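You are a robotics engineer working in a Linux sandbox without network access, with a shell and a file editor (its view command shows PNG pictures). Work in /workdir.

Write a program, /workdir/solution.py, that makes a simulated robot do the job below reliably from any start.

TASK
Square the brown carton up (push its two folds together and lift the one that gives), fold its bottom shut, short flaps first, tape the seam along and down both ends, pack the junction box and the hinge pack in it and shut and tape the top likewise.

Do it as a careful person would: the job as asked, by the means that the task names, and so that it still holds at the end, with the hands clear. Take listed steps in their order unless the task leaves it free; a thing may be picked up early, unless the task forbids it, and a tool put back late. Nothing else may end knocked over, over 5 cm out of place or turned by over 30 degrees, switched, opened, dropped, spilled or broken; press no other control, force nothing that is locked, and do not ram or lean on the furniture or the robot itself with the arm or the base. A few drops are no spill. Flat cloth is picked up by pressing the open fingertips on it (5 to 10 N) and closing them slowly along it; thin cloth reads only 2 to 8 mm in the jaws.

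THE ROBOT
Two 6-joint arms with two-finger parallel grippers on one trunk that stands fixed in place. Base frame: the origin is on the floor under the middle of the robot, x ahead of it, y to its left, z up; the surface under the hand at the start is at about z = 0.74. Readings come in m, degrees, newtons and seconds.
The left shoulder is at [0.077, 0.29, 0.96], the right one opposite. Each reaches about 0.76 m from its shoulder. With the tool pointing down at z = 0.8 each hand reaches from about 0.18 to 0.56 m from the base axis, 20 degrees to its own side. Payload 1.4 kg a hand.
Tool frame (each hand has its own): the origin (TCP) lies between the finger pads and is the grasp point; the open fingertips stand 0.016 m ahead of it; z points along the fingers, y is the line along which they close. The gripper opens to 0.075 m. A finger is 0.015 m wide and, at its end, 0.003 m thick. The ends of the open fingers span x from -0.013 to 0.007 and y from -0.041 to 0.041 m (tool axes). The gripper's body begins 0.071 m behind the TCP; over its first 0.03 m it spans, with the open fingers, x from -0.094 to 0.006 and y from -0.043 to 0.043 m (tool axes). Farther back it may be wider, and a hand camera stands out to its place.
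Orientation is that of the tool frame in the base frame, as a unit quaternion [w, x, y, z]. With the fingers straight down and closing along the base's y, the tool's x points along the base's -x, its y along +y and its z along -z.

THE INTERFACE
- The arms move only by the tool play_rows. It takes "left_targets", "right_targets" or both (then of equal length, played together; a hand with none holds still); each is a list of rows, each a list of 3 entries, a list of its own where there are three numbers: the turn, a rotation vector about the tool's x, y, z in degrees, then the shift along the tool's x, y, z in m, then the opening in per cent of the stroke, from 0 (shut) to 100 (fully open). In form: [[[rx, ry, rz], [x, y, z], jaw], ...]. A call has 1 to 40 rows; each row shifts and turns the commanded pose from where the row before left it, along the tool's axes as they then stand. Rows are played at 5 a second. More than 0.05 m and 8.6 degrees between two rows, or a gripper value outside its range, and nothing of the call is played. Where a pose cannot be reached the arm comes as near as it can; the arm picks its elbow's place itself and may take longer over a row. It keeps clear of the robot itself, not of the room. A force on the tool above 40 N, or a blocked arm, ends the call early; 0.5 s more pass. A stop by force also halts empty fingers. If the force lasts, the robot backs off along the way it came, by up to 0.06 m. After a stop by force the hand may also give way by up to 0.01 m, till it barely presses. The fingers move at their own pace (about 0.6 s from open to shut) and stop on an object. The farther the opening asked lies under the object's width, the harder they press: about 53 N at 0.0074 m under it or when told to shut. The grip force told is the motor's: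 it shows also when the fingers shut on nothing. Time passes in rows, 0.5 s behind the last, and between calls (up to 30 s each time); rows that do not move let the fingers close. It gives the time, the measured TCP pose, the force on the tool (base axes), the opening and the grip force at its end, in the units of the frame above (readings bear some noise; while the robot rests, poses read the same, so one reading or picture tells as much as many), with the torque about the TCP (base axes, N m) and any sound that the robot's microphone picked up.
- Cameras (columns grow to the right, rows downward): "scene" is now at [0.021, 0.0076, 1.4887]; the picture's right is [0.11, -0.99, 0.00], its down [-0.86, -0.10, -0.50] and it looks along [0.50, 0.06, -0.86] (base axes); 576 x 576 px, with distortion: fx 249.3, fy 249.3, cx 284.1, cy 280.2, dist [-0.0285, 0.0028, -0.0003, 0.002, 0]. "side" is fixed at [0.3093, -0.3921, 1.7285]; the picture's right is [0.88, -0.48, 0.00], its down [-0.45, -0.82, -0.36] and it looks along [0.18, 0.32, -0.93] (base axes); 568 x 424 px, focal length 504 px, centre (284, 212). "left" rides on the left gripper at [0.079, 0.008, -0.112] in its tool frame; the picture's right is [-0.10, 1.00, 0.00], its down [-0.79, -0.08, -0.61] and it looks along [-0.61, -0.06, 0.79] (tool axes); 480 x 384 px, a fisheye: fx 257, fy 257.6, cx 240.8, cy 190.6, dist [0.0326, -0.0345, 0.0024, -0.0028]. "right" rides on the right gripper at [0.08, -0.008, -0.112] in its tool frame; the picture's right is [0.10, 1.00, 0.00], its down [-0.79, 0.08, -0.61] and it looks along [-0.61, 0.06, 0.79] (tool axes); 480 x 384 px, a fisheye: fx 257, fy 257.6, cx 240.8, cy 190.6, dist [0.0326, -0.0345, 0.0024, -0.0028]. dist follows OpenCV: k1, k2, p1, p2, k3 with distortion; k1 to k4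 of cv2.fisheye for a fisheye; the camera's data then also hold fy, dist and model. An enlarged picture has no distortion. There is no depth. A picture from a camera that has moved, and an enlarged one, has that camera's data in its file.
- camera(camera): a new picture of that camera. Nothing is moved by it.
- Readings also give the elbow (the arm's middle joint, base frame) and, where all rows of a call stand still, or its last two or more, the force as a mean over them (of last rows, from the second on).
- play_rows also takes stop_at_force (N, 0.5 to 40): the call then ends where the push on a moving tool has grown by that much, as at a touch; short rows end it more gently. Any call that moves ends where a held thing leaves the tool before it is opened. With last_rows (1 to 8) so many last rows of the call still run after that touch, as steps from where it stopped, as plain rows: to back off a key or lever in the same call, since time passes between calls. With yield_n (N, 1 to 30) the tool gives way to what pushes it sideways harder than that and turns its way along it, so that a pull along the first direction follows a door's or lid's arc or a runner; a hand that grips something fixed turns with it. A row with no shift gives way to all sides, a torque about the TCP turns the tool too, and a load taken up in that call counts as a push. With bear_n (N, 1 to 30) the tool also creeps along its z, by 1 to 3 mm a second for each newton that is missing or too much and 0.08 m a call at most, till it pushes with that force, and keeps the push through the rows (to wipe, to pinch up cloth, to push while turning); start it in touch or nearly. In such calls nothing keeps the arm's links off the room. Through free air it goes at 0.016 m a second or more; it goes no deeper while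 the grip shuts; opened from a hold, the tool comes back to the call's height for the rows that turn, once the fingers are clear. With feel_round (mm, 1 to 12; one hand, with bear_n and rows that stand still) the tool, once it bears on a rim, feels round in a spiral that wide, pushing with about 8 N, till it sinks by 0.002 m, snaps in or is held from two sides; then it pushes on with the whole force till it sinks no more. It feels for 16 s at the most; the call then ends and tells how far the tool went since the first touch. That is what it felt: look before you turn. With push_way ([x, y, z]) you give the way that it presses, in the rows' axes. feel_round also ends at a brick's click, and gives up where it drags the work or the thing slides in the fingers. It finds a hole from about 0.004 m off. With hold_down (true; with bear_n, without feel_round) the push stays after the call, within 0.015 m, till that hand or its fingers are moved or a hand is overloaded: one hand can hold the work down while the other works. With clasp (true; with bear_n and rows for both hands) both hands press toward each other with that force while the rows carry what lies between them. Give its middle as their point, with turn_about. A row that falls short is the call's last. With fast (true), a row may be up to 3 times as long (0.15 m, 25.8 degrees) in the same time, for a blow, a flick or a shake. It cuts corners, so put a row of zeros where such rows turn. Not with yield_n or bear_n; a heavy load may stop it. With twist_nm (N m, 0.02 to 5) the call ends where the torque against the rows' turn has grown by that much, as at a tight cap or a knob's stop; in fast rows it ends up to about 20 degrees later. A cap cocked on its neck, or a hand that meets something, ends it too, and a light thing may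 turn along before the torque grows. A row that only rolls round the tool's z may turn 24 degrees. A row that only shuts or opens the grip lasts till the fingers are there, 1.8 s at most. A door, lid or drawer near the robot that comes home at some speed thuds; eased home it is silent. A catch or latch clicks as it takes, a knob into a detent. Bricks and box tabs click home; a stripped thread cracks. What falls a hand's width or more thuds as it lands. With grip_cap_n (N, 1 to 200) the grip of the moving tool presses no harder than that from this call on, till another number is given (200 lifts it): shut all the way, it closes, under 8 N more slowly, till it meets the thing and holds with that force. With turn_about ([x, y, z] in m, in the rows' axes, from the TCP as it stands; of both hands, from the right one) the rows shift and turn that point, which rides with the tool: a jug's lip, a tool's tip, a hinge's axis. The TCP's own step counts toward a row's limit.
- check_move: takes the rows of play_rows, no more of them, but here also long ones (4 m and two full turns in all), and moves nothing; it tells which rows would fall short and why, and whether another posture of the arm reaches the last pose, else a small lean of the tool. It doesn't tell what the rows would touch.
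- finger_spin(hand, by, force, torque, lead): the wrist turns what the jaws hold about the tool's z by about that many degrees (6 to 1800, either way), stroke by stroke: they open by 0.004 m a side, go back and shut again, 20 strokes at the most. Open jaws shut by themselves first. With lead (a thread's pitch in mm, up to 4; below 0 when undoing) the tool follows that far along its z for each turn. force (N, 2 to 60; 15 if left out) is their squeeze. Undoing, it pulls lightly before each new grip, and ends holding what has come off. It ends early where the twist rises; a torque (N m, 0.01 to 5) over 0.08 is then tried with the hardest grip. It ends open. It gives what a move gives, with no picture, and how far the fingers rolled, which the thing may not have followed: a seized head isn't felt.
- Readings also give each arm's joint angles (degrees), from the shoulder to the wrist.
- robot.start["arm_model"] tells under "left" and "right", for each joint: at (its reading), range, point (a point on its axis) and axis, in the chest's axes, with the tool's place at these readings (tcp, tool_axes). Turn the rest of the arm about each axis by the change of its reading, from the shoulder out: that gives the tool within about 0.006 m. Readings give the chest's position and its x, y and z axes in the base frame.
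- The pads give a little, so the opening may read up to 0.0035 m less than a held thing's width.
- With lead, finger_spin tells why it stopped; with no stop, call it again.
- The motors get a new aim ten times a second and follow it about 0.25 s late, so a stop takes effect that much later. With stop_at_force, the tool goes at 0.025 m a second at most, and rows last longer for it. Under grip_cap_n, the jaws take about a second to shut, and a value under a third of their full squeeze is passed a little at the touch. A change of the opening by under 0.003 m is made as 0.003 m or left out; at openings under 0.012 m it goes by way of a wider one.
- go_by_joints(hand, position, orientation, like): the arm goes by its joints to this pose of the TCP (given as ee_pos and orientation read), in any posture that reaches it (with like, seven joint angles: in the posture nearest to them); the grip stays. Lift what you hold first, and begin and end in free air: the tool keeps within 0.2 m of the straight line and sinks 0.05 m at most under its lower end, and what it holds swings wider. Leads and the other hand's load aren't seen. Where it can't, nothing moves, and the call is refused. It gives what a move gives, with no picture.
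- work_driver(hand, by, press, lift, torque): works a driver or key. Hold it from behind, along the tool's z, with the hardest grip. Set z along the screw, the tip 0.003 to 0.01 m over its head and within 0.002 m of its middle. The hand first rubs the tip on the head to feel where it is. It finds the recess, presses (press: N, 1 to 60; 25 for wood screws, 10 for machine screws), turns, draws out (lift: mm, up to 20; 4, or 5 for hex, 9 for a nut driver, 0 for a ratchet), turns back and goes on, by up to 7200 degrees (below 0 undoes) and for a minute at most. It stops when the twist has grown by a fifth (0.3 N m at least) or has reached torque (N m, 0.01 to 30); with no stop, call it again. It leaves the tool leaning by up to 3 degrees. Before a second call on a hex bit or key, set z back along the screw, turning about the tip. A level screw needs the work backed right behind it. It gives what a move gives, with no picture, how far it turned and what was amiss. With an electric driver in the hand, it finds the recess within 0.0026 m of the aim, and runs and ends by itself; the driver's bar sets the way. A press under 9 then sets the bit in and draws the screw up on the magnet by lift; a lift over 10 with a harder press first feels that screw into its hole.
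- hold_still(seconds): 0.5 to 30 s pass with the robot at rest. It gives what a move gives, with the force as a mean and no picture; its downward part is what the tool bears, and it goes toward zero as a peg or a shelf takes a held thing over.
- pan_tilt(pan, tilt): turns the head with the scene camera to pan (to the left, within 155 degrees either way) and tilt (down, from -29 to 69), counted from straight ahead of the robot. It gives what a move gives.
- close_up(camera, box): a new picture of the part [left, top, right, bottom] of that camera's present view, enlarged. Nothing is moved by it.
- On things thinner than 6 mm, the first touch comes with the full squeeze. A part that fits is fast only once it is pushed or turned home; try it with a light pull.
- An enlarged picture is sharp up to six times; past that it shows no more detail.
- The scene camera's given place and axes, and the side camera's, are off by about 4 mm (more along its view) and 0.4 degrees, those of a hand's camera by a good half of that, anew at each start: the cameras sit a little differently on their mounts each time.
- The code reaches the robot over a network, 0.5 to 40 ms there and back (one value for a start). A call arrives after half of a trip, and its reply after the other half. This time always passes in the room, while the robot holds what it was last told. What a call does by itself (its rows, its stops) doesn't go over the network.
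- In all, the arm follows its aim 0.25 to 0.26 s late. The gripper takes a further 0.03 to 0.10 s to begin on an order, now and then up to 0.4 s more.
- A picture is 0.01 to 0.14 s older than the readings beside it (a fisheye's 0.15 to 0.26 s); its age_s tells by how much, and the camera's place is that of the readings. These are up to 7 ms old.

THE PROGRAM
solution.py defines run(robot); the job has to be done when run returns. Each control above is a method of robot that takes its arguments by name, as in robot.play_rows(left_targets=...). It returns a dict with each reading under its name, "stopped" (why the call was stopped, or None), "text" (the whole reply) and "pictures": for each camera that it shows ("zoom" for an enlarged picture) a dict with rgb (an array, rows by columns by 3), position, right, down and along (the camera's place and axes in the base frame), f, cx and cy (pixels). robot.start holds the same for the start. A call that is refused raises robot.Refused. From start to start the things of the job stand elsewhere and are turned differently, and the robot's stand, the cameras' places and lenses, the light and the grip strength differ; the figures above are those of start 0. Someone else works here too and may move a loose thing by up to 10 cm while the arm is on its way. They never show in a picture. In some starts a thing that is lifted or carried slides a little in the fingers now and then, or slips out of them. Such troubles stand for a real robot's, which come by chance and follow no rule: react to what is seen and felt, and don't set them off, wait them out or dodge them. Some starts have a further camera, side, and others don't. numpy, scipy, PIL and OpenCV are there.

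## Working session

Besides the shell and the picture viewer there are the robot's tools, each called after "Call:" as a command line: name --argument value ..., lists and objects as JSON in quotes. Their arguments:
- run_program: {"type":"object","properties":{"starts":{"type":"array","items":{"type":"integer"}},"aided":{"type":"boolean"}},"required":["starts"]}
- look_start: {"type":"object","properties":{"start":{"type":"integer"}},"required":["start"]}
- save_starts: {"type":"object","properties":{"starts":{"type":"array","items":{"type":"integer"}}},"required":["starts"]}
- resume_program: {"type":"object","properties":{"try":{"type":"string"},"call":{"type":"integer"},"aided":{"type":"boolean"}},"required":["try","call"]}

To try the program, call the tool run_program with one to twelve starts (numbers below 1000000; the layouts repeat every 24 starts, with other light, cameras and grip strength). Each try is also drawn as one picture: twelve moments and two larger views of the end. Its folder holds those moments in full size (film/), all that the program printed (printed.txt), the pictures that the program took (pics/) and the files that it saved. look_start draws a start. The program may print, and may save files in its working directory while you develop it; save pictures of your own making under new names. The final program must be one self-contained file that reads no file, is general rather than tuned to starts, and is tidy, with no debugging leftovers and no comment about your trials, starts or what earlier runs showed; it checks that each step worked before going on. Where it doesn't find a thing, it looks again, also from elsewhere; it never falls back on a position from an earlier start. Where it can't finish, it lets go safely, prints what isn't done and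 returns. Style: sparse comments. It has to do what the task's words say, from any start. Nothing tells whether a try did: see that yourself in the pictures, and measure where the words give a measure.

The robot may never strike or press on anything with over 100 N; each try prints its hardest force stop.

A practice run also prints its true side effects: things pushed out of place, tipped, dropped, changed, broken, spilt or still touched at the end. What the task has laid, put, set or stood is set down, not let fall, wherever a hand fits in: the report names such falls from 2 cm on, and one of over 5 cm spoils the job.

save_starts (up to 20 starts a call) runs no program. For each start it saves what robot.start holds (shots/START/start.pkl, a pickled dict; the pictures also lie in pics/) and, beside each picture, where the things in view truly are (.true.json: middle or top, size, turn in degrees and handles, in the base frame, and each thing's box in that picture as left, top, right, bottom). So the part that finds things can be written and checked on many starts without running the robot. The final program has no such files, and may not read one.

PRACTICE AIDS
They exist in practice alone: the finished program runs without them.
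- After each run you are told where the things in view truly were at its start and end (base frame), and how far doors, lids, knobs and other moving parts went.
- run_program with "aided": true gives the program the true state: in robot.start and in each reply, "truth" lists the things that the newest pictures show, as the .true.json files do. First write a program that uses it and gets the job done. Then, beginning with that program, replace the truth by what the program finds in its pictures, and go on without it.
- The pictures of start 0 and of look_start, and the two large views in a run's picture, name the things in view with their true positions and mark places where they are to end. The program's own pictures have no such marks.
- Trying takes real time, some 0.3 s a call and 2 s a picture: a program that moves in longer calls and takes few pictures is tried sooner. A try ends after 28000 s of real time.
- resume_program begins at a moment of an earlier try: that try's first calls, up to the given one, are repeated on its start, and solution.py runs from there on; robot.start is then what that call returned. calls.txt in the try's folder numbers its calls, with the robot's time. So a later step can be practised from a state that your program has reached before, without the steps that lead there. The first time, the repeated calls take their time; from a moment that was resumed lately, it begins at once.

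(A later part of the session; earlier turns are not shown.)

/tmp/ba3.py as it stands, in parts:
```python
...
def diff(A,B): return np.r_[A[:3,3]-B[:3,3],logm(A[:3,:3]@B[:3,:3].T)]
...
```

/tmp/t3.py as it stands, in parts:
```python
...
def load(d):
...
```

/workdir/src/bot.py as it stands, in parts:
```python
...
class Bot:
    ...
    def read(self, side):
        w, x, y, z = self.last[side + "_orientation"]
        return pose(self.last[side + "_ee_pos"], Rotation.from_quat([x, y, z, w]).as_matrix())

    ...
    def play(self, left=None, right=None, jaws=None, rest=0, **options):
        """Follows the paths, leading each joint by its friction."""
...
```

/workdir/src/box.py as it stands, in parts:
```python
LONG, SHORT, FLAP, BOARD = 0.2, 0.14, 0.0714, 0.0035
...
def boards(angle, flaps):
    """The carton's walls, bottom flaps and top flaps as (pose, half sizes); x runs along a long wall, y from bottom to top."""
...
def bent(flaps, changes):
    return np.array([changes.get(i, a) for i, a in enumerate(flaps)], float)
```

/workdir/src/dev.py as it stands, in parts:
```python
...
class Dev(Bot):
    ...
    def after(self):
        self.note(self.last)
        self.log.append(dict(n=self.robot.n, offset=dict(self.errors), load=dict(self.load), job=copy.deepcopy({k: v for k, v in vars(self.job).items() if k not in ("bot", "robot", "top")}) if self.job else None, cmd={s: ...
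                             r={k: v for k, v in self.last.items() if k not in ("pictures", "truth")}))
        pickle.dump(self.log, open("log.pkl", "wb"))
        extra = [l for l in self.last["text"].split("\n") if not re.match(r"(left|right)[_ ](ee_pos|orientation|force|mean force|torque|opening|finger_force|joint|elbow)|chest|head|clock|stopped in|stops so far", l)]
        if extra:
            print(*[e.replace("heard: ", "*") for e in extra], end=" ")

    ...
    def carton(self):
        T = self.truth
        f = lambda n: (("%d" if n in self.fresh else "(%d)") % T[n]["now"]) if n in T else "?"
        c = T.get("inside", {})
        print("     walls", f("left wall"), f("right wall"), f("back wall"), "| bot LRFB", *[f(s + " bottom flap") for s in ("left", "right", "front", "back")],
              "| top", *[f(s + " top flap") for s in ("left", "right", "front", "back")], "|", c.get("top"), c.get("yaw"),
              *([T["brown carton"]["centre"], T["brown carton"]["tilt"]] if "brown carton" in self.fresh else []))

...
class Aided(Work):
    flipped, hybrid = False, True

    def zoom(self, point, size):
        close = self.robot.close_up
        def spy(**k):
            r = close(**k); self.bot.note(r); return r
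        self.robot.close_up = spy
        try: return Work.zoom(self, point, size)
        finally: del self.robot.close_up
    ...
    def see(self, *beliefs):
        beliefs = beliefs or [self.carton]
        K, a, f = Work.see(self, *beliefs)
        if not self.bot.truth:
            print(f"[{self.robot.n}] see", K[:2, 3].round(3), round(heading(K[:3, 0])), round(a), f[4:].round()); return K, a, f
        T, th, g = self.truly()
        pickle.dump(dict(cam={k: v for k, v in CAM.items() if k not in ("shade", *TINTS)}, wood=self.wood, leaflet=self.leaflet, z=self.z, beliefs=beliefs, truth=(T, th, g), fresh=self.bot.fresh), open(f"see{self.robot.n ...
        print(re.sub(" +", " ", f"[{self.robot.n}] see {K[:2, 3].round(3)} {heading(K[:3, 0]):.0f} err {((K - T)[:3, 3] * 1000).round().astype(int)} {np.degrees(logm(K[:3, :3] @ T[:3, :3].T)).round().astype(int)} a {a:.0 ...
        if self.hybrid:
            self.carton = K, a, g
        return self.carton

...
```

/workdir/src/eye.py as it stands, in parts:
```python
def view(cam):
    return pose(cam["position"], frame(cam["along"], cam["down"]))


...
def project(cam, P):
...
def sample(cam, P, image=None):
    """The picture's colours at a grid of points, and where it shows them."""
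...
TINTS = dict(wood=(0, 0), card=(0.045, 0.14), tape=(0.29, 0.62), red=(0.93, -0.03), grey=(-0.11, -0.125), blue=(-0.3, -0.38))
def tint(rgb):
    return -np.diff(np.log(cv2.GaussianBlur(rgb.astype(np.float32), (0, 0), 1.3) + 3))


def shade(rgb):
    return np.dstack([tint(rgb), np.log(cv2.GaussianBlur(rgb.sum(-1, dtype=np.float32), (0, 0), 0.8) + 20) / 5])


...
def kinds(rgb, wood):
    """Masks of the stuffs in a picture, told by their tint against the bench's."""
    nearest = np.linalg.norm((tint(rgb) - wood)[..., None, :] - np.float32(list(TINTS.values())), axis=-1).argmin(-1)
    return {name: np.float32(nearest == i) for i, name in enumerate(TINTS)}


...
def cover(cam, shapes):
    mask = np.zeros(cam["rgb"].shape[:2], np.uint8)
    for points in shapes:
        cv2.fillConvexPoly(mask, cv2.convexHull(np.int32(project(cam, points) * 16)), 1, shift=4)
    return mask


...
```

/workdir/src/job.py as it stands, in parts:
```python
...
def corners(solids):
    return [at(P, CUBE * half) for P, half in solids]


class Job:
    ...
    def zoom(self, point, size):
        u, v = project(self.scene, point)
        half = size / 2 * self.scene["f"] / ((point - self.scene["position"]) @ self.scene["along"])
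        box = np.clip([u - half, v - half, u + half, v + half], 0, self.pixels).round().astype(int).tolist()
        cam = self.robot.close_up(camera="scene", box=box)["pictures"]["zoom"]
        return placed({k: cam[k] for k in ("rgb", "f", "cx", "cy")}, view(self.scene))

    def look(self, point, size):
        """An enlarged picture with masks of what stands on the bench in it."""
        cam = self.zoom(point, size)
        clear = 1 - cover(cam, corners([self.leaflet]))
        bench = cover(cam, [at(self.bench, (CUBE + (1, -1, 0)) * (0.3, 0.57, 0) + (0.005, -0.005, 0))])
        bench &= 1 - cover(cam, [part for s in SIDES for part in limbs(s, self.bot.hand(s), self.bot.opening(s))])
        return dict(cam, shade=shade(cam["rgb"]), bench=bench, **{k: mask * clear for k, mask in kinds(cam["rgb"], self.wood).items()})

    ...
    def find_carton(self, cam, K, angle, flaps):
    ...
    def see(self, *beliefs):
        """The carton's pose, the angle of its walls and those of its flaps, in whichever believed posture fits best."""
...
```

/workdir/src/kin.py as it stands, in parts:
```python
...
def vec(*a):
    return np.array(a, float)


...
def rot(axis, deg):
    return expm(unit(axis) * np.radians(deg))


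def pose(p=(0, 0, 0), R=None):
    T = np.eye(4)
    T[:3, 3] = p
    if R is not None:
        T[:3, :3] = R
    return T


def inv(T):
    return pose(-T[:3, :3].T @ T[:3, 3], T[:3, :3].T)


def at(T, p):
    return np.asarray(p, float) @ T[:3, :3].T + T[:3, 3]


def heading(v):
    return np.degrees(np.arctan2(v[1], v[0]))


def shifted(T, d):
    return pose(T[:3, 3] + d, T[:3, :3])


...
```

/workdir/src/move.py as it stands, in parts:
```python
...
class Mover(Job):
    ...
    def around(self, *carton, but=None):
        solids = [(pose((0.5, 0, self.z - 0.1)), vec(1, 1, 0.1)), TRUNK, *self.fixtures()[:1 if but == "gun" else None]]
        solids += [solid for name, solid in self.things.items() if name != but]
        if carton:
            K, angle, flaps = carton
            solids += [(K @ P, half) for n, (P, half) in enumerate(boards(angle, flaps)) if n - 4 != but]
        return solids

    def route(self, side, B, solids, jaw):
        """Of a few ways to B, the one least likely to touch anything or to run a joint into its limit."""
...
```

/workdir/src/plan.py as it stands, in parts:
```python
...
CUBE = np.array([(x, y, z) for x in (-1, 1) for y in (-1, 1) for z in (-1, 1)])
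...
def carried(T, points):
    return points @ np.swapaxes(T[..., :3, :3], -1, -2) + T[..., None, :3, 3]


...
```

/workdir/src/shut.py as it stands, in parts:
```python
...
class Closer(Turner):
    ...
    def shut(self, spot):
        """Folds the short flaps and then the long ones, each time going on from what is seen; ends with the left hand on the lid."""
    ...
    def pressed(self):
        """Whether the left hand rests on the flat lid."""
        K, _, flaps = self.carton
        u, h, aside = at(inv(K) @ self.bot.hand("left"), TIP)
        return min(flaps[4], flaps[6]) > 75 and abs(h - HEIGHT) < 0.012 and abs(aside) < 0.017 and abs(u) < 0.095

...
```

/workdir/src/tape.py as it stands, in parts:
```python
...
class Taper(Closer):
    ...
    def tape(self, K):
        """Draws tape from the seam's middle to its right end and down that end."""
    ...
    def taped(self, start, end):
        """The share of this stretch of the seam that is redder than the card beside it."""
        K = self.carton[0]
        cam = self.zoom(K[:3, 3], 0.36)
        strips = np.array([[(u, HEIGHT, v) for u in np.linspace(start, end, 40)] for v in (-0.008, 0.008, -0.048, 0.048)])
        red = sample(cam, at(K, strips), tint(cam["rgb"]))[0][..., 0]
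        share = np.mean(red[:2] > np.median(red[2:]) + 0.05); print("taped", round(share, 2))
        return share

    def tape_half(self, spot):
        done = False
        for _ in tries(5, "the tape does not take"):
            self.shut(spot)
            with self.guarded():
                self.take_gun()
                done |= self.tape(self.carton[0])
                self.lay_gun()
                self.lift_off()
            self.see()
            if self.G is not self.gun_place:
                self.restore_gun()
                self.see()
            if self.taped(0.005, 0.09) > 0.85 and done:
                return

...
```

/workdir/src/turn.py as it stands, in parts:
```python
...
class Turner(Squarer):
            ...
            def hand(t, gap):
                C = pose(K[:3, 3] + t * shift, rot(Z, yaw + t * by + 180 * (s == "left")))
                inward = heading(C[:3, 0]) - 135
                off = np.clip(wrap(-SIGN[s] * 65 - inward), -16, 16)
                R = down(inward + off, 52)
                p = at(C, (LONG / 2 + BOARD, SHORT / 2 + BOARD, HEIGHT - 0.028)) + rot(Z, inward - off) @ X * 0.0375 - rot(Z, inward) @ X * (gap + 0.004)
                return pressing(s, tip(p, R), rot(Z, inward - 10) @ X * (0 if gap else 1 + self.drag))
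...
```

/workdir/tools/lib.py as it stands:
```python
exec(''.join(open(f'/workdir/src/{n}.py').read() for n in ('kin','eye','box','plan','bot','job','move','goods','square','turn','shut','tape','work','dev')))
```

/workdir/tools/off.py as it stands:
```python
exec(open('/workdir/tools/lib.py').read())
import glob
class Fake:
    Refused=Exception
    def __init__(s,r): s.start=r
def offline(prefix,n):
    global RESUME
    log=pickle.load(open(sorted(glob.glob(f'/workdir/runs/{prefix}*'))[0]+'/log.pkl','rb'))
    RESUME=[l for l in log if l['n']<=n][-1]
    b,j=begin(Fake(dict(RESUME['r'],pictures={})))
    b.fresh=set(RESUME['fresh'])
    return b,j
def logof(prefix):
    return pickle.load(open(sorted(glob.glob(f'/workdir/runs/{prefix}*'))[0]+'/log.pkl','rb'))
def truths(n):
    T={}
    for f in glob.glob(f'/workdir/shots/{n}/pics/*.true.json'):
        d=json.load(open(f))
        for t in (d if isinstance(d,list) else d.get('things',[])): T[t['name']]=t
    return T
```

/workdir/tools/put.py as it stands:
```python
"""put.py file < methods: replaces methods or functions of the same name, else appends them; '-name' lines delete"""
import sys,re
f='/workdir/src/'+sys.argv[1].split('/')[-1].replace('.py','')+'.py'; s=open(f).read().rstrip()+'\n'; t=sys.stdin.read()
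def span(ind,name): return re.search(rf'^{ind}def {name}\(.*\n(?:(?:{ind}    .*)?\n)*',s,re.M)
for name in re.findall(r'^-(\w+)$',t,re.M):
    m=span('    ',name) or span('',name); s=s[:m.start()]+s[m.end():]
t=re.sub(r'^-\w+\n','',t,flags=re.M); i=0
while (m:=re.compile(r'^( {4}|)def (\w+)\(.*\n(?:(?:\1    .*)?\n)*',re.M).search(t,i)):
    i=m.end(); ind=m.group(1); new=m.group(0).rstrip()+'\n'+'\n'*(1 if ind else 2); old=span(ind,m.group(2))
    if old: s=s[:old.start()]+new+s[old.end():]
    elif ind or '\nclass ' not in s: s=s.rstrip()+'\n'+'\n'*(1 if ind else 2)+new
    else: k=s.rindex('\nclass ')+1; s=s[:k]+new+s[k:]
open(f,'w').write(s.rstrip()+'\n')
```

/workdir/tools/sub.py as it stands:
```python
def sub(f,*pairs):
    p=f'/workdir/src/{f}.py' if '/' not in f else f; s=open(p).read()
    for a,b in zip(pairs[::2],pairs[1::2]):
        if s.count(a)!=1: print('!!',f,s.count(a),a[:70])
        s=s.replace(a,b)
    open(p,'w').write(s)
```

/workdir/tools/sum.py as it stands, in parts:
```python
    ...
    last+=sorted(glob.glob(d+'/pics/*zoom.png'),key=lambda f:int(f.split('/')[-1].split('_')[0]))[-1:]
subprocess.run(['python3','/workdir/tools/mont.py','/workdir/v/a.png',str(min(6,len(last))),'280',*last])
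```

```bash
cd /workdir && grep -E "TRUE|low|!!|restore|shift|HALT|Err" runs/117_start16/out.txt | cut -c1-120
```

```text
restore [ 0.4449 -0.6509] 3.0 1.0
low [10, 0, -6, -8, -8, -5, 1, 10, 21]
   TRUE [0.613, -0.59, 0.901] 14.0 55
   TRUE [0.456, -0.614, 0.79] 36.0 90
!! again tape gun 0.6631645569620254
<tape gun 0.67> restore [ 0.3797 -0.6662] 33.0 1.0
shift 1.45 -0.08 5 [ 0.4375 -0.6403] 2.0
!! recover the handle is not in the hand
<tape gun 0.66> restore [ 0.376  -0.6589] 30.0 1.0
shift 1.46 -0.07 5 [ 0.4375 -0.6403] 2.0
restore [ 0.4488 -0.642 ] 1.0 1.0
low [9, 0, -7, -10, -10, -6, 0, 9, 21]
   TRUE [0.571, -0.464, 0.893] 44.0 66
   TRUE [0.503, -0.521, 0.77] 25.0 0
restore [ 0.4268 -0.5752] 25.0 1.0
shift 1.47 -0.06 5 [ 0.4375 -0.6403] 2.0
restore [ 0.4362 -0.6416] 2.0 1.0
low [9, -1, -7, -11, -10, -7, 0, 9, 21]
   TRUE [0.514, -0.354, 0.894] 62.0 79
   TRUE [0.476, -0.375, 0.77] 55.0 0
!! again tape gun 0.8533954122189417
restore [ 0.4363 -0.4583] 55.0 1.0
shift 1.4 -0.13 5 [ 0.4375 -0.6403] 2.0
!! again tape gun 0.9419043897355737
restore [ 0.4343 -0.6439] 1.0 1.0
!! stopped stopped in row 8 (right hand): the held thing left the tool; the commanded pose is now the
HALT stopped in row 8 (right hand): the held thing left the tool; the commanded pose is now the measured one
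   TRUE [0.54, -0.649, 0.77] -3.0 0
```

```bash
cd /workdir && cat > /tmp/a.py <<'E'
exec(open('/workdir/tools/off.py').read())
for d in sorted(glob.glob('/workdir/runs/11[2367]_*')):
    pre=d.split('/')[-1]
    L=pickle.load(open(d+'/log.pkl','rb')); b,j=offline(pre+'/..//'+pre if 0 else pre,999)
    b.errors=L[-1]['offset']
    for m in re.findall(r'(\d+) handle',open(d+'/out.txt').read()):
        i=[k for k,l in enumerate(L) if l['n']==int(m)][0]; s=''
        for l in L[i:i+4]:
            b.last=r=l['r']; g=l['truth']['red tape gun']; b.truth=l['truth']
            h=vec(*g['handles'][0]); dd=vec(*g['centre'])-h; R=rot(Z,g['yaw'])@rot(Y,g['tilt'])
            p=(at(inv(pose(h,R)),b.hand('right')[:3,3])*1000).round().astype(int)
            s+=f" | {r['right_finger_force']:4.1f} {p[0]},{p[2]} t{g['tilt']}"
        print(pre,m,s)
E
python3 /tmp/a.py
```

```text
112_start3 186  | 16.0 -22,-6 t0 | 15.8 -21,-5 t6 |  5.8 -23,-14 t33 | 14.8 -11,-19 t55
112_start3 272  | 14.5 -20,-6 t0 | 14.9 -21,-5 t6 |  5.3 -23,-11 t32 | 14.6 -11,-18 t54
112_start3 479  | 14.8 -22,-6 t0 | 14.7 -22,-6 t6 |  5.5 -24,-13 t32 | 14.9 -13,-18 t53
112_start3 563  | 14.8 -22,-6 t0 | 14.9 -21,-6 t6 |  5.5 -24,-13 t32 | 15.1 -13,-18 t53
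113_start0 200  | 16.3 -8,-14 t0 | 16.8 -8,-13 t6 |  6.4 -4,-16 t33 |  9.6 1,-17 t56
113_start0 281  | 14.0 -12,-14 t0 | 15.1 -11,-13 t6 |  6.1 -9,-14 t32 | 10.1 -2,-15 t54
113_start1 180  | 16.6 -18,-14 t0 | 16.8 -17,-13 t5 |  5.4 -14,-15 t32 | 11.2 -10,-18 t54
113_start1 261  | 16.9 -17,-15 t0 | 17.7 -16,-14 t5 |  5.3 -13,-16 t32 | 10.8 -7,-20 t56
113_start1 463  | 15.7 -17,-15 t0 | 16.3 -16,-14 t5 |  6.3 -12,-17 t31 | 10.6 -6,-21 t56
113_start1 544  | 15.7 -22,-14 t0 | 15.7 -22,-13 t4 |  5.3 -19,-15 t31 | 10.9 -13,-18 t52
113_start16 186  | 15.5 -16,-14 t0 | 16.0 -16,-13 t6 |  5.5 -13,-12 t31 | 15.4 -7,-15 t52
113_start16 267  | 15.4 -17,-15 t0 | 15.4 -18,-14 t6 |  5.5 -14,-13 t31 | 15.2 -8,-15 t52
113_start18 180  | 17.7 0,-19 t0 | 18.0 0,-19 t7 |  6.2 2,-16 t34 | 10.8 7,-14 t56
113_start18 266  | 15.8 0,-18 t0 | 16.0 0,-17 t7 |  6.7 2,-14 t34 | 10.9 6,-12 t56
113_start18 446  | 17.7 1,-19 t0 | 17.5 1,-19 t7 |  5.7 3,-15 t34 | 11.1 9,-14 t56
113_start18 532  | 18.8 2,-18 t0 | 19.4 2,-18 t7 |  6.6 4,-16 t33 | 11.3 9,-13 t56
113_start6 229  | 16.4 -4,-16 t0 | 16.0 -3,-15 t6 |  5.4 -1,-13 t32 | 11.3 4,-13 t55
113_start6 301  | 15.0 -4,-16 t0 | 14.7 -3,-16 t6 |  0.1 40,123 t0 |  0.1 40,123 t0
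113_start6 324  | 16.0 -3,-15 t0 | 15.4 -4,-14 t6 |  5.6 -2,-11 t32 | 10.8 2,-10 t55
113_start6 396  | 15.7 -4,-16 t0 | 15.8 -2,-16 t6 |  5.6 -1,-13 t33 | 10.8 4,-12 t55
113_start8 191  | 17.2 -13,-9 t0 | 17.0 -14,-8 t5 |  5.4 -14,-8 t31 | 10.6 -8,-12 t53
116_start8 254  | 55.8 4,1 t176 | 55.5 4,-1 t176 | 55.8 4,-2 t177 | 22.9 3,-1 t179
116_start8 271  | 16.2 13,-4 t176 | 16.7 12,-7 t178 |  6.5 8,-12 t166 | 11.3 5,-16 t156
116_start8 292  | 16.9 -15,-9 t0 | 16.6 -14,-7 t5 |  5.3 -13,-8 t31 | 11.7 -9,-12 t54
117_start16 275  | 13.5 -14,-15 t0 | 13.1 -14,-13 t6 |  5.2 -12,-13 t32 | 15.3 -4,-14 t53
117_start16 295  | 51.9 16,25 t90 | 51.7 16,25 t90 | 51.9 16,25 t90 | 52.5 15,25 t90
117_start16 306  | 52.2 12,-13 t1 | 52.6 15,-11 t1 | 52.2 14,-13 t2 | 22.1 13,-15 t7
117_start16 320  | 14.0 -8,-12 t1 | 13.4 -9,-11 t5 |  5.3 -9,-10 t31 | 15.4 -2,-13 t52
117_start16 339  | 51.8 28,-13 t0 | 51.9 29,-10 t1 | 51.9 26,-9 t2 | 21.3 25,-12 t6
117_start16 353  | 15.5 -16,-14 t0 | 14.5 -17,-13 t6 |  5.7 -14,-12 t31 | 15.4 -8,-15 t51
117_start16 373  | 51.8 29,-13 t0 | 52.4 30,-10 t1 | 51.4 26,-8 t2 | 21.7 25,-9 t6
117_start16 388  | 13.8 -12,-12 t0 | 13.1 -13,-11 t5 |  0.2 32,138 t0 |  0.0 32,138 t0
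```

```bash
cd /workdir && python3 tools/put.py tape <<'E'
    def carry_gun(self, T):
        """Moves the gun low over the bench."""
        bot, path = self.bot, self.route("right", T, self.around(*self.carton, but="gun")[1:], 0)
        bot.play(right=[shifted(P, Z * max(0, self.z + 0.016 - at(P, bot.cargo["right"])[:, 2].min())) for P in path], rest=1)
E
cat > /tmp/a.py <<'E'
exec(open('/workdir/tools/off.py').read())
ims=[]
F=sorted(glob.glob('/workdir/runs/*/see*.pkl')); print(len(F), sorted({f.split('/')[3] for f in F}))
for pre in ('113_start1','113_start6'):
    prev=None
    for f in sorted(glob.glob(f'/workdir/runs/{pre}/see*.pkl')):
        D=pickle.load(open(f,'rb')); K,a,fl=D['truth']
        if K[2,1]>0.9 and (prev is None or abs(fl[4:]-prev).max()>8) and min(fl[4:])<85:
            prev=fl[4:]; cam=D['cam']; u,v=project(cam,at(K,Y*0.06)).astype(int); r=int(cam['f']*0.24)
            im=cv2.resize(cv2.copyMakeBorder(cam['rgb'],r,r,r,r,0)[v:v+2*r,u:u+2*r],(300,300),interpolation=cv2.INTER_AREA)
            cv2.putText(im,f[-7:-4]+' '+str(fl[4:].round().astype(int)),(2,12),0,0.45,(255,255,0)); ims.append(im)
print(len(ims),cam['rgb'].shape,cam['f'])
ims=(ims+[0*ims[0]]*9)[:20]
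cv2.imwrite('/workdir/v/a.png',np.vstack([np.hstack(ims[i:i+5]) for i in range(0,20,5)])[...,::-1])
E
python3 /tmp/a.py
```

```text
744 ['096_start0', '097_start0', '098_start0', '099_start0', '100_start0', '101_start0', '102_start1', '102_start16', '102_start18', '102_start3', '103_start1', '103_start16', '103_start18', '103_start3', '103_start6', '105_start0', '105_start1', '105_start16', '105_start18', '105_start3', '105_start6', '106_start0', '106_start1', '106_start18', '106_start3', '110_start3', '112_start3', '113_start0', '113_start1', '113_start16', '113_start18', '113_start6', '113_start8', '116_start8', '117_start16']
15 (576, 576, 3) 978.6
```

View /workdir/v/a.png

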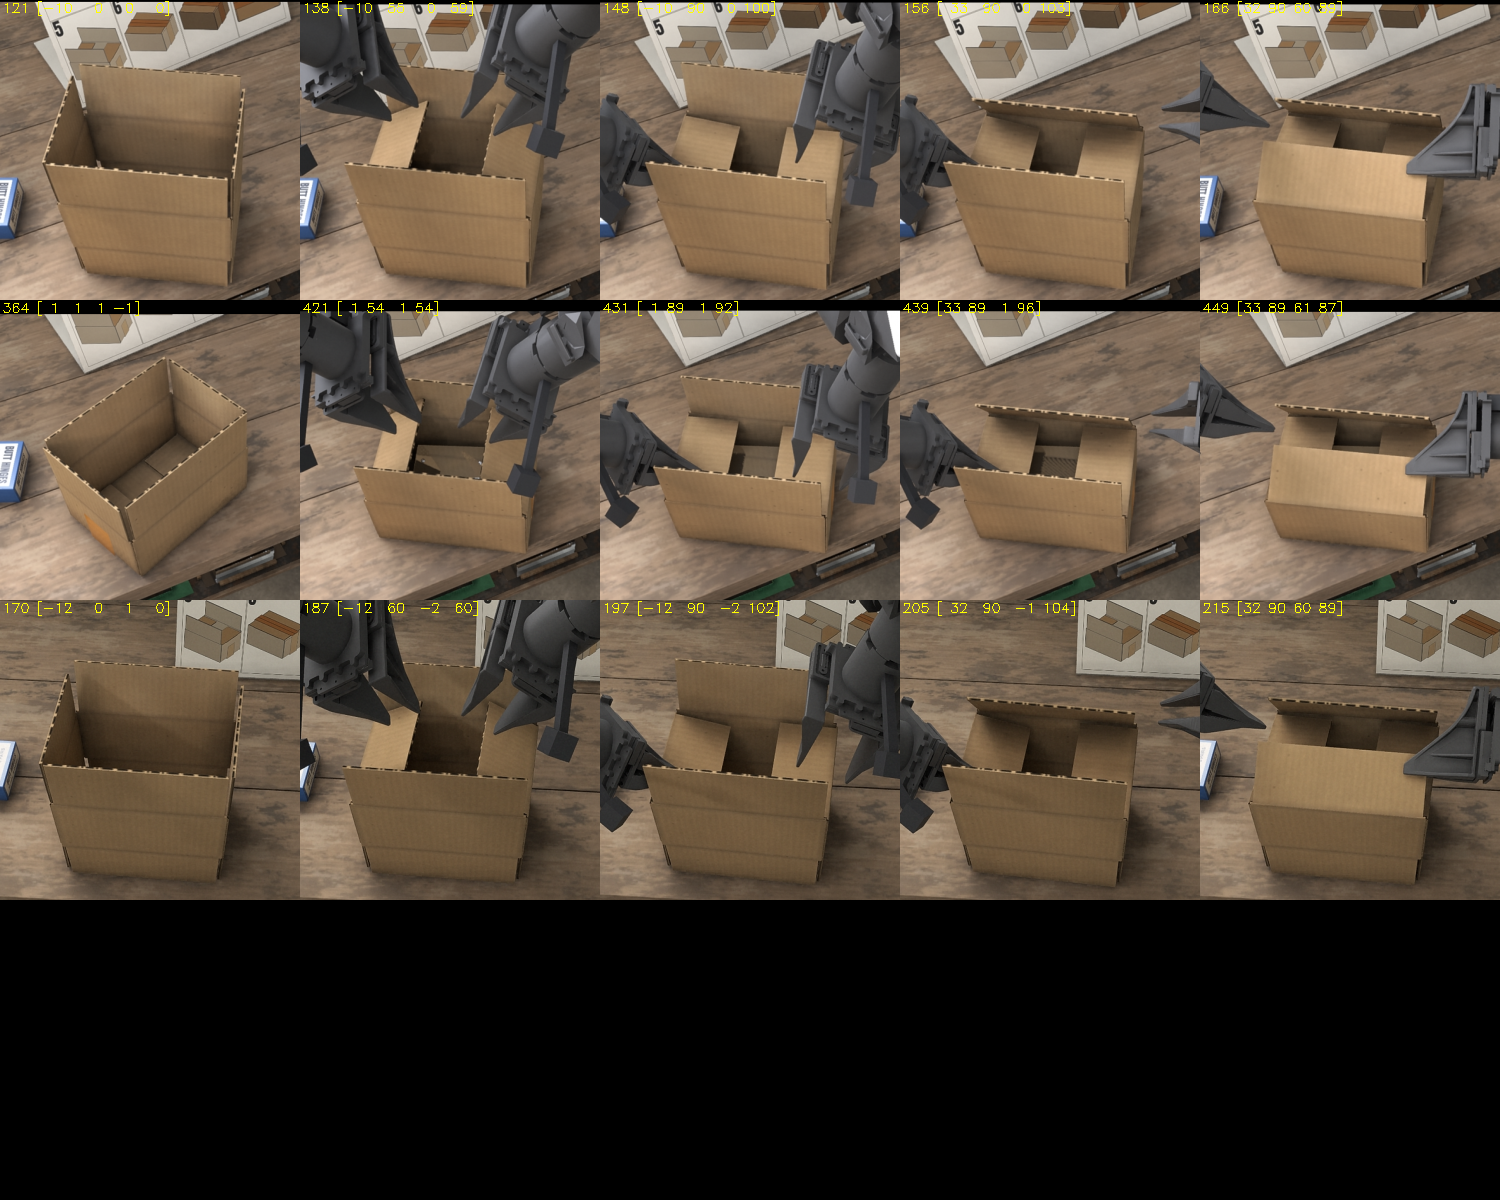

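```bash
cd /workdir && python3 tools/put.py eye <<'E'
def hidden(cam, points, sheets):
    behind = np.zeros(points.shape[:-1], bool)
    for P, half in sheets:
        eye, p = at(inv(P), cam["position"]), at(inv(P), points)
        through = eye + (p - eye) * eye[2] / (eye[2] - p[..., 2:] + 1e-9)
        behind |= (p[..., 2] * np.sign(eye[2]) < -0.002) & (abs(through[..., :2]) < half[:2] + 0.002).all(-1)
    return behind


def outlined(cam, poses, half, others):
    """For each pose of a flap, the length in pixels of its rim that shows as an edge, less what should show and does not."""
    ring = vec((1, -1, 0), (1, 1, 0), (-1, 1, 0), (-1, -1, 0)) * half
    rim = carried(poses, np.concatenate([np.linspace(a, b, int(np.linalg.norm(b - a) / 0.003)) for a, b in zip(ring, ring[1:])]))
    spots = project(cam, rim)
    along = np.diff(spots, axis=1, prepend=spots[:, :1])
    length = np.linalg.norm(along, axis=-1)
    across = along[..., ::-1] * (1, -1) / (length[..., None] + 1e-9)
    beside = np.array([cv2.remap(cam["shade"], np.float32(spots + k * across), None, cv2.INTER_LINEAR, borderMode=cv2.BORDER_REPLICATE) for k in range(-3, 4)])
    step = np.linalg.norm((beside[2:] - beside[:-2]) * (1, 1, 5), axis=-1) * vec(0.5, 0.85, 1, 0.85, 0.5)[:, None, None]
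    shown = ~hidden(cam, rim, others) * (1 - sample(cam, rim, cam["arms"])[0])
    bare = sample(cam, 0.85 * rim + 0.15 * poses[:, None, :3, 3], cam["wood"])[0]
    return (length * (shown * (np.tanh(step.max(0) / EDGE[0]) - EDGE[1]) - EDGE[2] * bare)).sum(1)
E
python3 tools/put.py job <<'E'
    def find_flaps(self, cam, K, angle, flaps):
        """The upper flaps' angles by their outlines; near the believed ones unless the picture is plainly against that."""
        options, found = np.arange(-36, 110, 2), flaps.copy()
        for i in (4, 6, 5, 7) * 2:
            sheets = [(K @ P, half) for P, half in boards(angle, bent(found, {i: 0}))]
            P, half = sheets.pop(4 + i)
            poses = np.array([P @ pose(-Y * FLAP / 2, rot(X, a)) @ pose(Y * FLAP / 2) for a in options])
            found[i] = options[np.argmax(outlined(cam, poses, half, sheets) + PRIOR / (1 + ((options - flaps[i]) / 15) ** 2))]
        return found
E
cat > tools/flaps.py <<'E'
exec(open('/workdir/tools/off.py').read())
import sys,time
from multiprocessing import Pool
def load():
    S=[]
    for d in sorted(glob.glob('/workdir/runs/*')):
        if d.split('/')[-1]<sys.argv[1]: continue
        prev=None
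        for f in sorted(glob.glob(d+'/see*.pkl')):
            D=pickle.load(open(f,'rb')); K,a,fl=D['truth']
            key=np.r_[fl[4:],heading(K[:3,0])/4]
            if a>60 and K[2,1]>0.9 and (prev is None or abs(key-prev).max()>8): prev=key; S.append(f)
    return S
def fit(f):
    D=pickle.load(open(f,'rb')); T,th,g=D['truth']; cam=D['cam']; j=Job.__new__(Job); j.z=D['z']
    clear=1-cover(cam,corners([D['leaflet']])); k=kinds(cam['rgb'],D['wood'])
    cam=dict(cam,shade=shade(cam['rgb']),arms=cv2.erode(k['grey']+k['blue'],np.ones((3,3))),**{n:m*clear for n,m in k.items()})
    c=f.replace('see','fit')
    if not os.path.exists(c): pickle.dump(max((j.find_carton(cam,*b) for b in D['beliefs']),key=lambda x:x[0]),open(c,'wb'))
    _,K,a,fl=pickle.load(open(c,'rb'))
    if K[:3,0]@T[:3,0]<0: g=g[[2,3,0,1,6,7,4,5]]
    out=[]
    for s in SETS:
        globals().update(s); out.append(j.find_flaps(cam,K,a,fl)[4:])
    return f,heading(K[:3,0]),g[4:],fl[4:],out
SETS=eval(sys.argv[2])
R=Pool(2).map(fit,load()); print(len(R))
I=lambda v:' '.join(f'{x:3.0f}' for x in v)
def err(g,e): 
    d=abs(g-e)
    if min(g[0],g[2])>55: d[[1,3]]=0
    return d
for n,s in enumerate(SETS):
    E=np.array([err(g,o[n]) for _,_,g,_,o in R]); print(s,(E>8).sum(0),(E>15).sum(0),np.median(E,0))
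print('belief',(np.array([err(g,b) for _,_,g,b,o in R])>15).sum(0))
k=0
for f,h,g,b,o in R:
    if (err(g,o[0]).max()>10) and k<int(sys.argv[3]): k+=1; print(f[14:-4],round(h),I(g),'| b',I(b),'| e',I(o[0]))
E
python3 tools/flaps.py 102 "[dict(EDGE=(0.15,0.5,1),PRIOR=p) for p in (30,0)]+[dict(EDGE=e,PRIOR=0) for e in ((0.08,0.5,1),(0.25,0.4,1),(0.15,0.35,1),(0.15,0.65,1))]" 25
```

```text
178
{'EDGE': (0.15, 0.5, 1), 'PRIOR': 30} [17 11 14  9] [16 10 11  5] [1.5  0.95 1.5  0.8 ]
{'EDGE': (0.15, 0.5, 1), 'PRIOR': 0} [32 34 31 21] [31 29 27 12] [1.7  1.05 1.85 0.8 ]
{'EDGE': (0.08, 0.5, 1), 'PRIOR': 0} [37 37 34 20] [35 30 29 12] [2.1  1.45 1.75 0.85]
{'EDGE': (0.25, 0.4, 1), 'PRIOR': 0} [26 32 24 20] [25 26 19 12] [1.5  0.75 1.5  0.8 ]
{'EDGE': (0.15, 0.35, 1), 'PRIOR': 0} [28 36 30 21] [26 29 25 12] [1.6  1.2  1.75 0.9 ]
{'EDGE': (0.15, 0.65, 1), 'PRIOR': 0} [31 29 30 22] [30 23 28 13] [1.7 1.  1.7 0.8]
belief [11 16 15 23]
105_start0/see151 -88 -15   9  -1  24 | b -15  55  -1  55 | e  84  28   6  12
105_start0/see158 -81 -20  30  -2  28 | b -15  55  -1  55 | e  96   2  -2  30
105_start0/see179 -76 -20  48  -1  38 | b -20  55  -1  55 | e  98  48  -2  36
105_start1/see148 -114 -15   8   1  28 | b -15  55   1  55 | e -18   8   2  56
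105_start16/see164 -77 -14  16  -2  32 | b -14  55  -2  55 | e  78  -2   8  80
105_start16/see185 -77 -14  22  -2  43 | b -14  55  -2  55 | e  84  24   0  38
105_start18/see130 -109 -11  40   1  23 | b -11  55   1  55 | e -24  30   4  26
105_start18/see209 -105  33  88  62  87 | b  34  88  63  85 | e  30  10 -28  80
105_start18/see224 -104  34  88  62  87 | b  34  88  63  85 | e  30   8  54  84
105_start18/see239 -105  33  88  61  87 | b  34  88  63  85 | e  28   8 -26  10
105_start18/see254 -105  33  88  61  87 | b  34  88  63  85 | e  30   8 -28  10
105_start18/see269 -104  33  88  63  87 | b  34  88  63  85 | e  32  10  56  84
105_start3/see148 -108 -16  18   1  14 | b -16  55   1  55 | e -20  18   4  44
105_start6/see196 -98 -14  34  -2  30 | b -14  55  -1  55 | e -14  16  -2  30
106_start0/see308 -94  90  90  90  90 | b  90  90  90  90 | e  46   6  88  92
110_start3/see179 -105  90  90  90  90 | b  32  90  61  88 | e  42   4  90  20
112_start3/see179 -105  90  90  90  90 | b  32  90  61  88 | e  42   4  90  20
112_start3/see252 42  90  90  90  90 | b  90  90  90  90 | e  86  34  36  92
112_start3/see255 -103  90  90  90  90 | b  90  90  90  90 | e  44   8 -36  14
112_start3/see337 -146  90  90  90  90 | b  90  90  90  90 | e  28 -26  82  38
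113_start0/see176 -109  32  91   0 105 | b  32  91   0 101 | e  30  88   2  94
113_start0/see354 -179  90  90  90  91 | b  90  90  90  91 | e   4 -26  84  42
113_start1/see156 -108  33  90   0 103 | b  32  90   0 100 | e  32  70   2  96
113_start1/see331 -90  90  90  90  90 | b  90  90  90  90 | e  90  90  24  90
113_start1/see334 -130  90  90  90  90 | b  90  90  90  90 | e  70 104 108  38
```

```bash
cd /workdir && python3 tools/put.py eye <<'E'
-hidden
-outlined
def nearness(cam, P, half):
    """A picture of a sheet's inverse depth."""
    V = inv(view(cam)) @ P
    a, b, c = np.float32(V[:3, 2] / (V[:3, 2] @ V[:3, 3]))
    v, u = (np.float32(np.arange(n) + 0.5 - middle) / np.float32(cam["f"]) for n, middle in zip(cam["rgb"].shape, (cam["cy"], cam["cx"])))
    return (a * u + (b * v + c)[:, None]) * cover(cam, [at(P, CUBE * half * (1, 1, 0))])


def edges(cam):
    """How much each pixel speaks for or against an edge between it and the next one down, and the next one to the right."""
    slopes = [np.linalg.norm(np.gradient(cam["shade"], axis=k) * np.float32([1, 1, 5]), axis=-1) for k in (0, 1)]
    steep = np.hypot(*slopes)
    plain = [cv2.dilate(np.tanh(np.minimum(steep, 2 * s) / EDGE[0]), np.ones(shape)) + 0.3 * np.tanh(s / 0.1) - EDGE[1] for s, shape in zip(slopes, ((EDGE[3], 1), (1, EDGE[3])))]
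    return [p * (1 - cam["arms"]) for p in plain]
E
python3 tools/put.py job <<'E'
    def find_flaps(self, cam, K, angle, flaps):
        """The upper flaps' angles by the edges between the boards; near the believed ones unless the picture is plainly against that."""
        (below, beside), found, weight = edges(cam), flaps.copy(), (cam["card"] - cam["wood"]) * EDGE[2]
        for i in (4, 6, 5, 7) * 2:
            sheets = [(K @ P, half + X * BOARD) for P, half in boards(angle, bent(found, {i: 0}))]
            P, half = sheets.pop(4 + i)
            layers = np.array([0 * weight] + [nearness(cam, *sheet) for sheet in sheets])
            front, others = layers.max(0), np.uint8(layers.argmax(0))

            def score(a):
                faces = np.where(nearness(cam, P @ pose(-Y * FLAP / 2, rot(X, a)) @ pose(Y * FLAP / 2), half) > front, np.uint8(99), others)
                borders = below[1:][faces[1:] != faces[:-1]].sum() + beside[:, 1:][faces[:, 1:] != faces[:, :-1]].sum()
                return borders + weight[faces > 0].sum() + PRIOR / (1 + ((a - flaps[i]) / 15) ** 2)
            found[i] = max(range(-36, 110, 3), key=score)
        return found
E
sed -i 's/key=np.r_\[fl\[4:\],heading(K\[:3,0\])\/4\]/key=np.r_[fl[4:],heading(K[:3,0])\/4*(min(fl[4:])<85)]/' tools/flaps.py
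time python3 tools/flaps.py 102 "[dict(EDGE=(0.06,0.5,0.1,3),PRIOR=p) for p in (30,0)]+[dict(EDGE=e,PRIOR=0) for e in ((0.1,0.4,0.1,3),(0.06,0.7,0.1,3),(0.06,0.7,0.1,5))]" 25
```

```text
149
{'EDGE': (0.06, 0.5, 0.1, 3), 'PRIOR': 30} [ 5 21 14  6] [ 4 20  6  3] [1.  0.8 1.2 1.2]
{'EDGE': (0.06, 0.5, 0.1, 3), 'PRIOR': 0} [ 8 25 20 12] [ 7 24 13  7] [1.  1.  1.4 1.3]
{'EDGE': (0.1, 0.4, 0.1, 3), 'PRIOR': 0} [ 6 26 20 12] [ 5 24 13  7] [1.  1.  1.4 1.3]
{'EDGE': (0.06, 0.7, 0.1, 3), 'PRIOR': 0} [ 3 23 16 15] [ 2 22  7  8] [1.  1.  0.9 1.4]
{'EDGE': (0.06, 0.7, 0.1, 5), 'PRIOR': 0} [ 6 24 17 15] [ 5 22 10  7] [1.1 1.  1.  1.4]
belief [11 16 15 23]
102_start18/see197 -108 -21  88   0 106 | b -21  90   0  90 | e -18  87   0  87
102_start18/see222 -102  33  88  31  84 | b  90  90  90  90 | e  33  87  90  87
105_start0/see151 -88 -15   9  -1  24 | b -15  55  -1  55 | e -36  27   6  12
105_start0/see158 -81 -20  30  -2  28 | b -15  55  -1  55 | e -21   3  -3  27
105_start16/see164 -77 -14  16  -2  32 | b -14  55  -2  55 | e -36  21   9 -21
105_start18/see130 -109 -11  40   1  23 | b -11  55   1  55 | e -24  30   3  27
105_start18/see183 -104  33  88  -1  95 | b  32  88  -2  93 | e  33  90   0  84
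105_start18/see193 -104  32  88  62  88 | b  33  88  63  95 | e  33  12  69  87
105_start18/see209 -105  33  88  62  87 | b  34  88  63  85 | e  30   9  72  84
105_start18/see224 -104  34  88  62  87 | b  34  88  63  85 | e  30   9  81  87
105_start18/see239 -105  33  88  61  87 | b  34  88  63  85 | e  27   9  69   9
105_start18/see248 -103  34  88  35  85 | b  34  88  35  85 | e  33  87  75  87
105_start18/see254 -105  33  88  61  87 | b  34  88  63  85 | e  30   9  78  84
105_start18/see263 -104  34  88  35  85 | b  34  88  35  85 | e  33   9  33  90
105_start18/see269 -104  33  88  63  87 | b  34  88  63  85 | e  33   9  57  87
105_start18/see283 -102  34  88  35  85 | b  34  88  35  85 | e  33  87  75  87
105_start6/see196 -98 -14  34  -2  30 | b -14  55  -1  55 | e -15 -12   0  30
105_start6/see231 -96 -17  42  -2  31 | b -17  55  -2  55 | e -18  -6   0  30
106_start3/see193 -105  52  90  53  87 | b  90  90  90  90 | e  51   6  60  87
106_start3/see214 -105  53  90  51  87 | b  90  90  90  90 | e  54   6  60  87
106_start3/see235 -104  53  90  52  87 | b  90  90  90  90 | e  54   6  60  87
106_start3/see256 -103  53  90  52  87 | b  90  90  90  90 | e  54   6  60  87
110_start3/see179 -105  90  90  90  90 | b  32  90  61  88 | e  42  87  90  21
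110_start3/see198 -104  52  90  52  87 | b  90  90  90  90 | e  51   6  60  87
110_start3/see223 -103  53  90  52  87 | b  90  90  90  90 | e  54   6  60  87
real	3m31.896s
user	6m47.979s
sys	0m5.432s
```

```bash
cd /workdir && python3 tools/put.py job <<'E'
    def find_flaps(self, cam, K, angle, flaps):
        """The upper flaps' angles by the edges between the boards; near the believed ones unless the picture is plainly against that."""
        (below, beside), found, weight = edges(cam), flaps.copy(), (cam["card"] - cam["wood"]) * EDGE[2]
        for i in (4, 6, 5, 7) * 2:
            if i % 2 and max(found[[4, 6]]) > 24:
                found[i] = 90
                continue
            sheets = [(K @ P, half + X * BOARD) for P, half in boards(angle, bent(found, {i: 0}))]
            P, half = sheets.pop(4 + i)
            layers = np.array([0 * weight] + [nearness(cam, *sheet) for sheet in sheets])
            front, others = layers.max(0), np.uint8(layers.argmax(0))

            def score(a):
                faces = np.where(nearness(cam, P @ pose(-Y * FLAP / 2, rot(X, a)) @ pose(Y * FLAP / 2), half) > front, np.uint8(99), others)
                borders = below[1:][faces[1:] != faces[:-1]].sum() + beside[:, 1:][faces[:, 1:] != faces[:, :-1]].sum()
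                return borders + weight[faces > 0].sum() + PRIOR / (1 + ((a - flaps[i]) / 15) ** 2)
            found[i] = max(range(0, 106, 3) if i % 2 else [*range(-27, 64, 3), 90], key=score)
        return found
E
sed -i 's/key=np.r_\[fl\[4:\],heading(K\[:3,0\])\/4\*(min(fl\[4:\])<85)\]/key=np.r_[fl[4:],heading(K[:3,0])\/4,int(f[-7:-4])\/5]/; s/if a>60 and K\[2,1\]>0.9 and/if a>60 and K[2,1]>0.9 and abs(wrap(heading(K[:3,0])+105,180))<20 and/' tools/flaps.py
time python3 tools/flaps.py 102 "[dict(EDGE=(0.06,e,0.1,3),PRIOR=p) for e in (0.7,0.85) for p in (40,0)]" 25
```

```text
175
{'EDGE': (0.06, 0.7, 0.1, 3), 'PRIOR': 40} [ 2  2 16 10] [ 0  1 10  2] [0.5 0.2 0.7 0.9]
{'EDGE': (0.06, 0.7, 0.1, 3), 'PRIOR': 0} [ 2  2 26 12] [ 0  2 20  3] [0.5 0.2 0.8 1. ]
{'EDGE': (0.06, 0.85, 0.1, 3), 'PRIOR': 40} [ 2  3 15 12] [0 2 9 3] [0.5 0.2 0.6 0.9]
{'EDGE': (0.06, 0.85, 0.1, 3), 'PRIOR': 0} [ 2  3 25 14] [ 0  2 19  3] [0.5 0.2 0.8 0.9]
belief [11 12 15 21]
102_start18/see197 -108 -21  88   0 106 | b -21  90   0  90 | e -18  87   0  87
102_start18/see222 -102  33  88  31  84 | b  90  90  90  90 | e  33  90  90  90
105_start0/see151 -88 -15   9  -1  24 | b -15  55  -1  55 | e -27  27   6  12
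105_start18/see130 -109 -11  40   1  23 | b -11  55   1  55 | e -24  54   6  27
106_start0/see155 -107  33  90   1 103 | b  32  90   1  99 | e  30  90   3  90
106_start1/see169 -106  33  91   0 100 | b  32  91   0  98 | e  33  90   0  90
106_start18/see173 -104  90  90  90  90 | b  90  90  90  90 | e  90  90  21  90
106_start3/see179 -105  90  90  90  90 | b  90  90  90  90 | e  90  90  12  90
110_start3/see179 -105  90  90  90  90 | b  32  90  61  88 | e  90  90  12  90
112_start3/see179 -105  90  90  90  90 | b  32  90  61  88 | e  90  90  12  90
112_start3/see331 -107  90  90  90  90 | b  90  90  90  90 | e  90  90  63  90
112_start3/see622 -108  90  90  90  90 | b  90  90  90  90 | e  90  90  63  90
113_start0/see176 -109  32  91   0 105 | b  32  91   0 101 | e  30  90   0  90
113_start1/see156 -108  33  90   0 103 | b  32  90   0 100 | e  30  90   0  90
113_start1/see320 -100  90  90  90  90 | b  90  90  90  90 | e  90  90  54  90
113_start1/see603 -108  90  90  90  90 | b  90  90  90  90 | e  90  90  63  90
113_start16/see162 -109  33  91   0 102 | b  32  91   0  99 | e  30  90   3  90
113_start18/see156 -107  32  90   0 102 | b  32  90   0  98 | e  30  90   3  90
113_start18/see422 -105  27  90   1 106 | b  32  93   0  99 | e  27  90   0  90
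113_start18/see591 -115  90  90  90  90 | b  90  90  90  90 | e  90  90  63  90
113_start6/see205 -106  32  90  -1 104 | b  32  90  -2 102 | e  30  90   0  90
real	1m58.464s
user	3m45.279s
sys	0m5.650s
```

```bash
cd /workdir && python3 - <<'E'
exec(open('/workdir/tools/sub.py').read())
sub('/workdir/src/job.py','[*range(-27, 64, 3), 90]','[*(range(30, 52, 3) if i == 6 and found[4] > 80 else range(-27, 64, 3)), 90]',' * EDGE[2]',' / 10','PRIOR /','40 /',
'''        return dict(cam, shade=shade(cam["rgb"]), bench=bench, **{k: mask * clear for k, mask in kinds(cam["rgb"], self.wood).items()})''',
'''        stuff = kinds(cam["rgb"], self.wood)
        self.latest = dict(cam, shade=shade(cam["rgb"]), bench=bench, pale=stuff["grey"] + stuff["blue"], **{k: mask * clear for k, mask in stuff.items()})
        return self.latest''')
sub('/workdir/src/eye.py','EDGE[0]','0.06','EDGE[1]','0.8','((EDGE[3], 1), (1, EDGE[3]))','((3, 1), (1, 3))',
'''    return [p * (1 - cam["arms"]) for p in plain]''','''    return np.array(plain) * (1 - cv2.erode(cam["pale"], None)) * (1 - cv2.dilate(cam["tape"], np.ones((9, 9))))''')
sub('/workdir/tools/flaps.py',"arms=cv2.erode(k['grey']+k['blue'],np.ones((3,3)))","pale=k['grey']+k['blue']")
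sub('/workdir/src/tape.py','''        K = self.carton[0]
        cam = self.zoom(K[:3, 3], 0.36)
''','''        K, cam = self.carton[0], self.latest
''','tint(cam["rgb"]))','cam["shade"])')
sub('/workdir/src/dev.py','("bot", "robot", "top")','("bot", "robot", "top", "latest")','flipped, hybrid = False, True','flipped, hybrid = False, False','if k not in ("shade", *TINTS)}, wood=self.wood, leaflet','if k not in ("shade", "pale", *TINTS)}, wood=self.wood, leaflet')
sub('/workdir/src/shut.py','''            self.see()
            if self.pressed():''','''            self.see_flaps()
            if self.pressed():''')
E
python3 tools/put.py job <<'E'
    def see_flaps(self):
        for _ in range(2):
            K, angle, flaps = self.see()
            self.carton = K, angle, self.find_flaps(self.latest, K, angle, flaps); print("flaps", self.carton[2][4:])
            if abs(self.carton[2] - flaps)[::2].max() < 8:
                break
E
python3 tools/flaps.py 102 "[{}]" 25 | grep -v " 3[023]  9.*e  30"; grep -n "self.carton\|self.see" src/square.py | cut -c1-220
```

```text
175
{} [ 2  3  9 11] [0 2 3 3] [0.5 0.2 0.5 0.9]
belief [11 12 15 21]
102_start18/see197 -108 -21  88   0 106 | b -21  90   0  90 | e -18  87   0  87
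102_start18/see222 -102  33  88  31  84 | b  90  90  90  90 | e  33  90  90  90
105_start0/see151 -88 -15   9  -1  24 | b -15  55  -1  55 | e -27  27   6  12
105_start1/see148 -114 -15   8   1  28 | b -15  55   1  55 | e -18   9   0  54
105_start18/see130 -109 -11  40   1  23 | b -11  55   1  55 | e -24  54   6  18
105_start3/see148 -108 -16  18   1  14 | b -16  55   1  55 | e -21  57   3  12
106_start1/see169 -106  33  91   0 100 | b  32  91   0  98 | e  33  90   0  90
112_start3/see622 -108  90  90  90  90 | b  90  90  90  90 | e  90  90  51  90
113_start1/see603 -108  90  90  90  90 | b  90  90  90  90 | e  90  90  51  90
113_start18/see422 -105  27  90   1 106 | b  32  93   0  99 | e  27  90   0  90
7:        K, angle, flaps = self.carton
52:        self.carton = way[len(paths["right"]) - 1] @ inv(way[0]) @ self.carton[0], *self.carton[1:]
61:            zones = self.zones(self.flat_way(self.carton[0]))
65:            way = self.flat_way(self.see()[0])
70:            self.see()
74:        bot, solids = self.bot, self.around(*self.carton)
105:        bot, way = self.bot, self.flat_way(self.carton[0])
110:        self.carton = moves[-1] @ self.carton[0], *self.carton[1:]
137:        self.travel(self.around(*self.carton), dict(left=0, right=67), left=shifted(stop(0.025), Z * 0.025), right=shifted(push(angle, gap=0.02), Z * 0.02))
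145:            K, before, flaps = self.carton
146:            self.carton = K @ pose(X * (arc(SHORT / 2, angle)[0] - arc(SHORT / 2, before)[0])), angle, flaps
148:            return self.see(self.carton, (K, before, flaps))[1]
153:                if self.see()[1] > 10:
165:                self.carton[2][2] = -15
```

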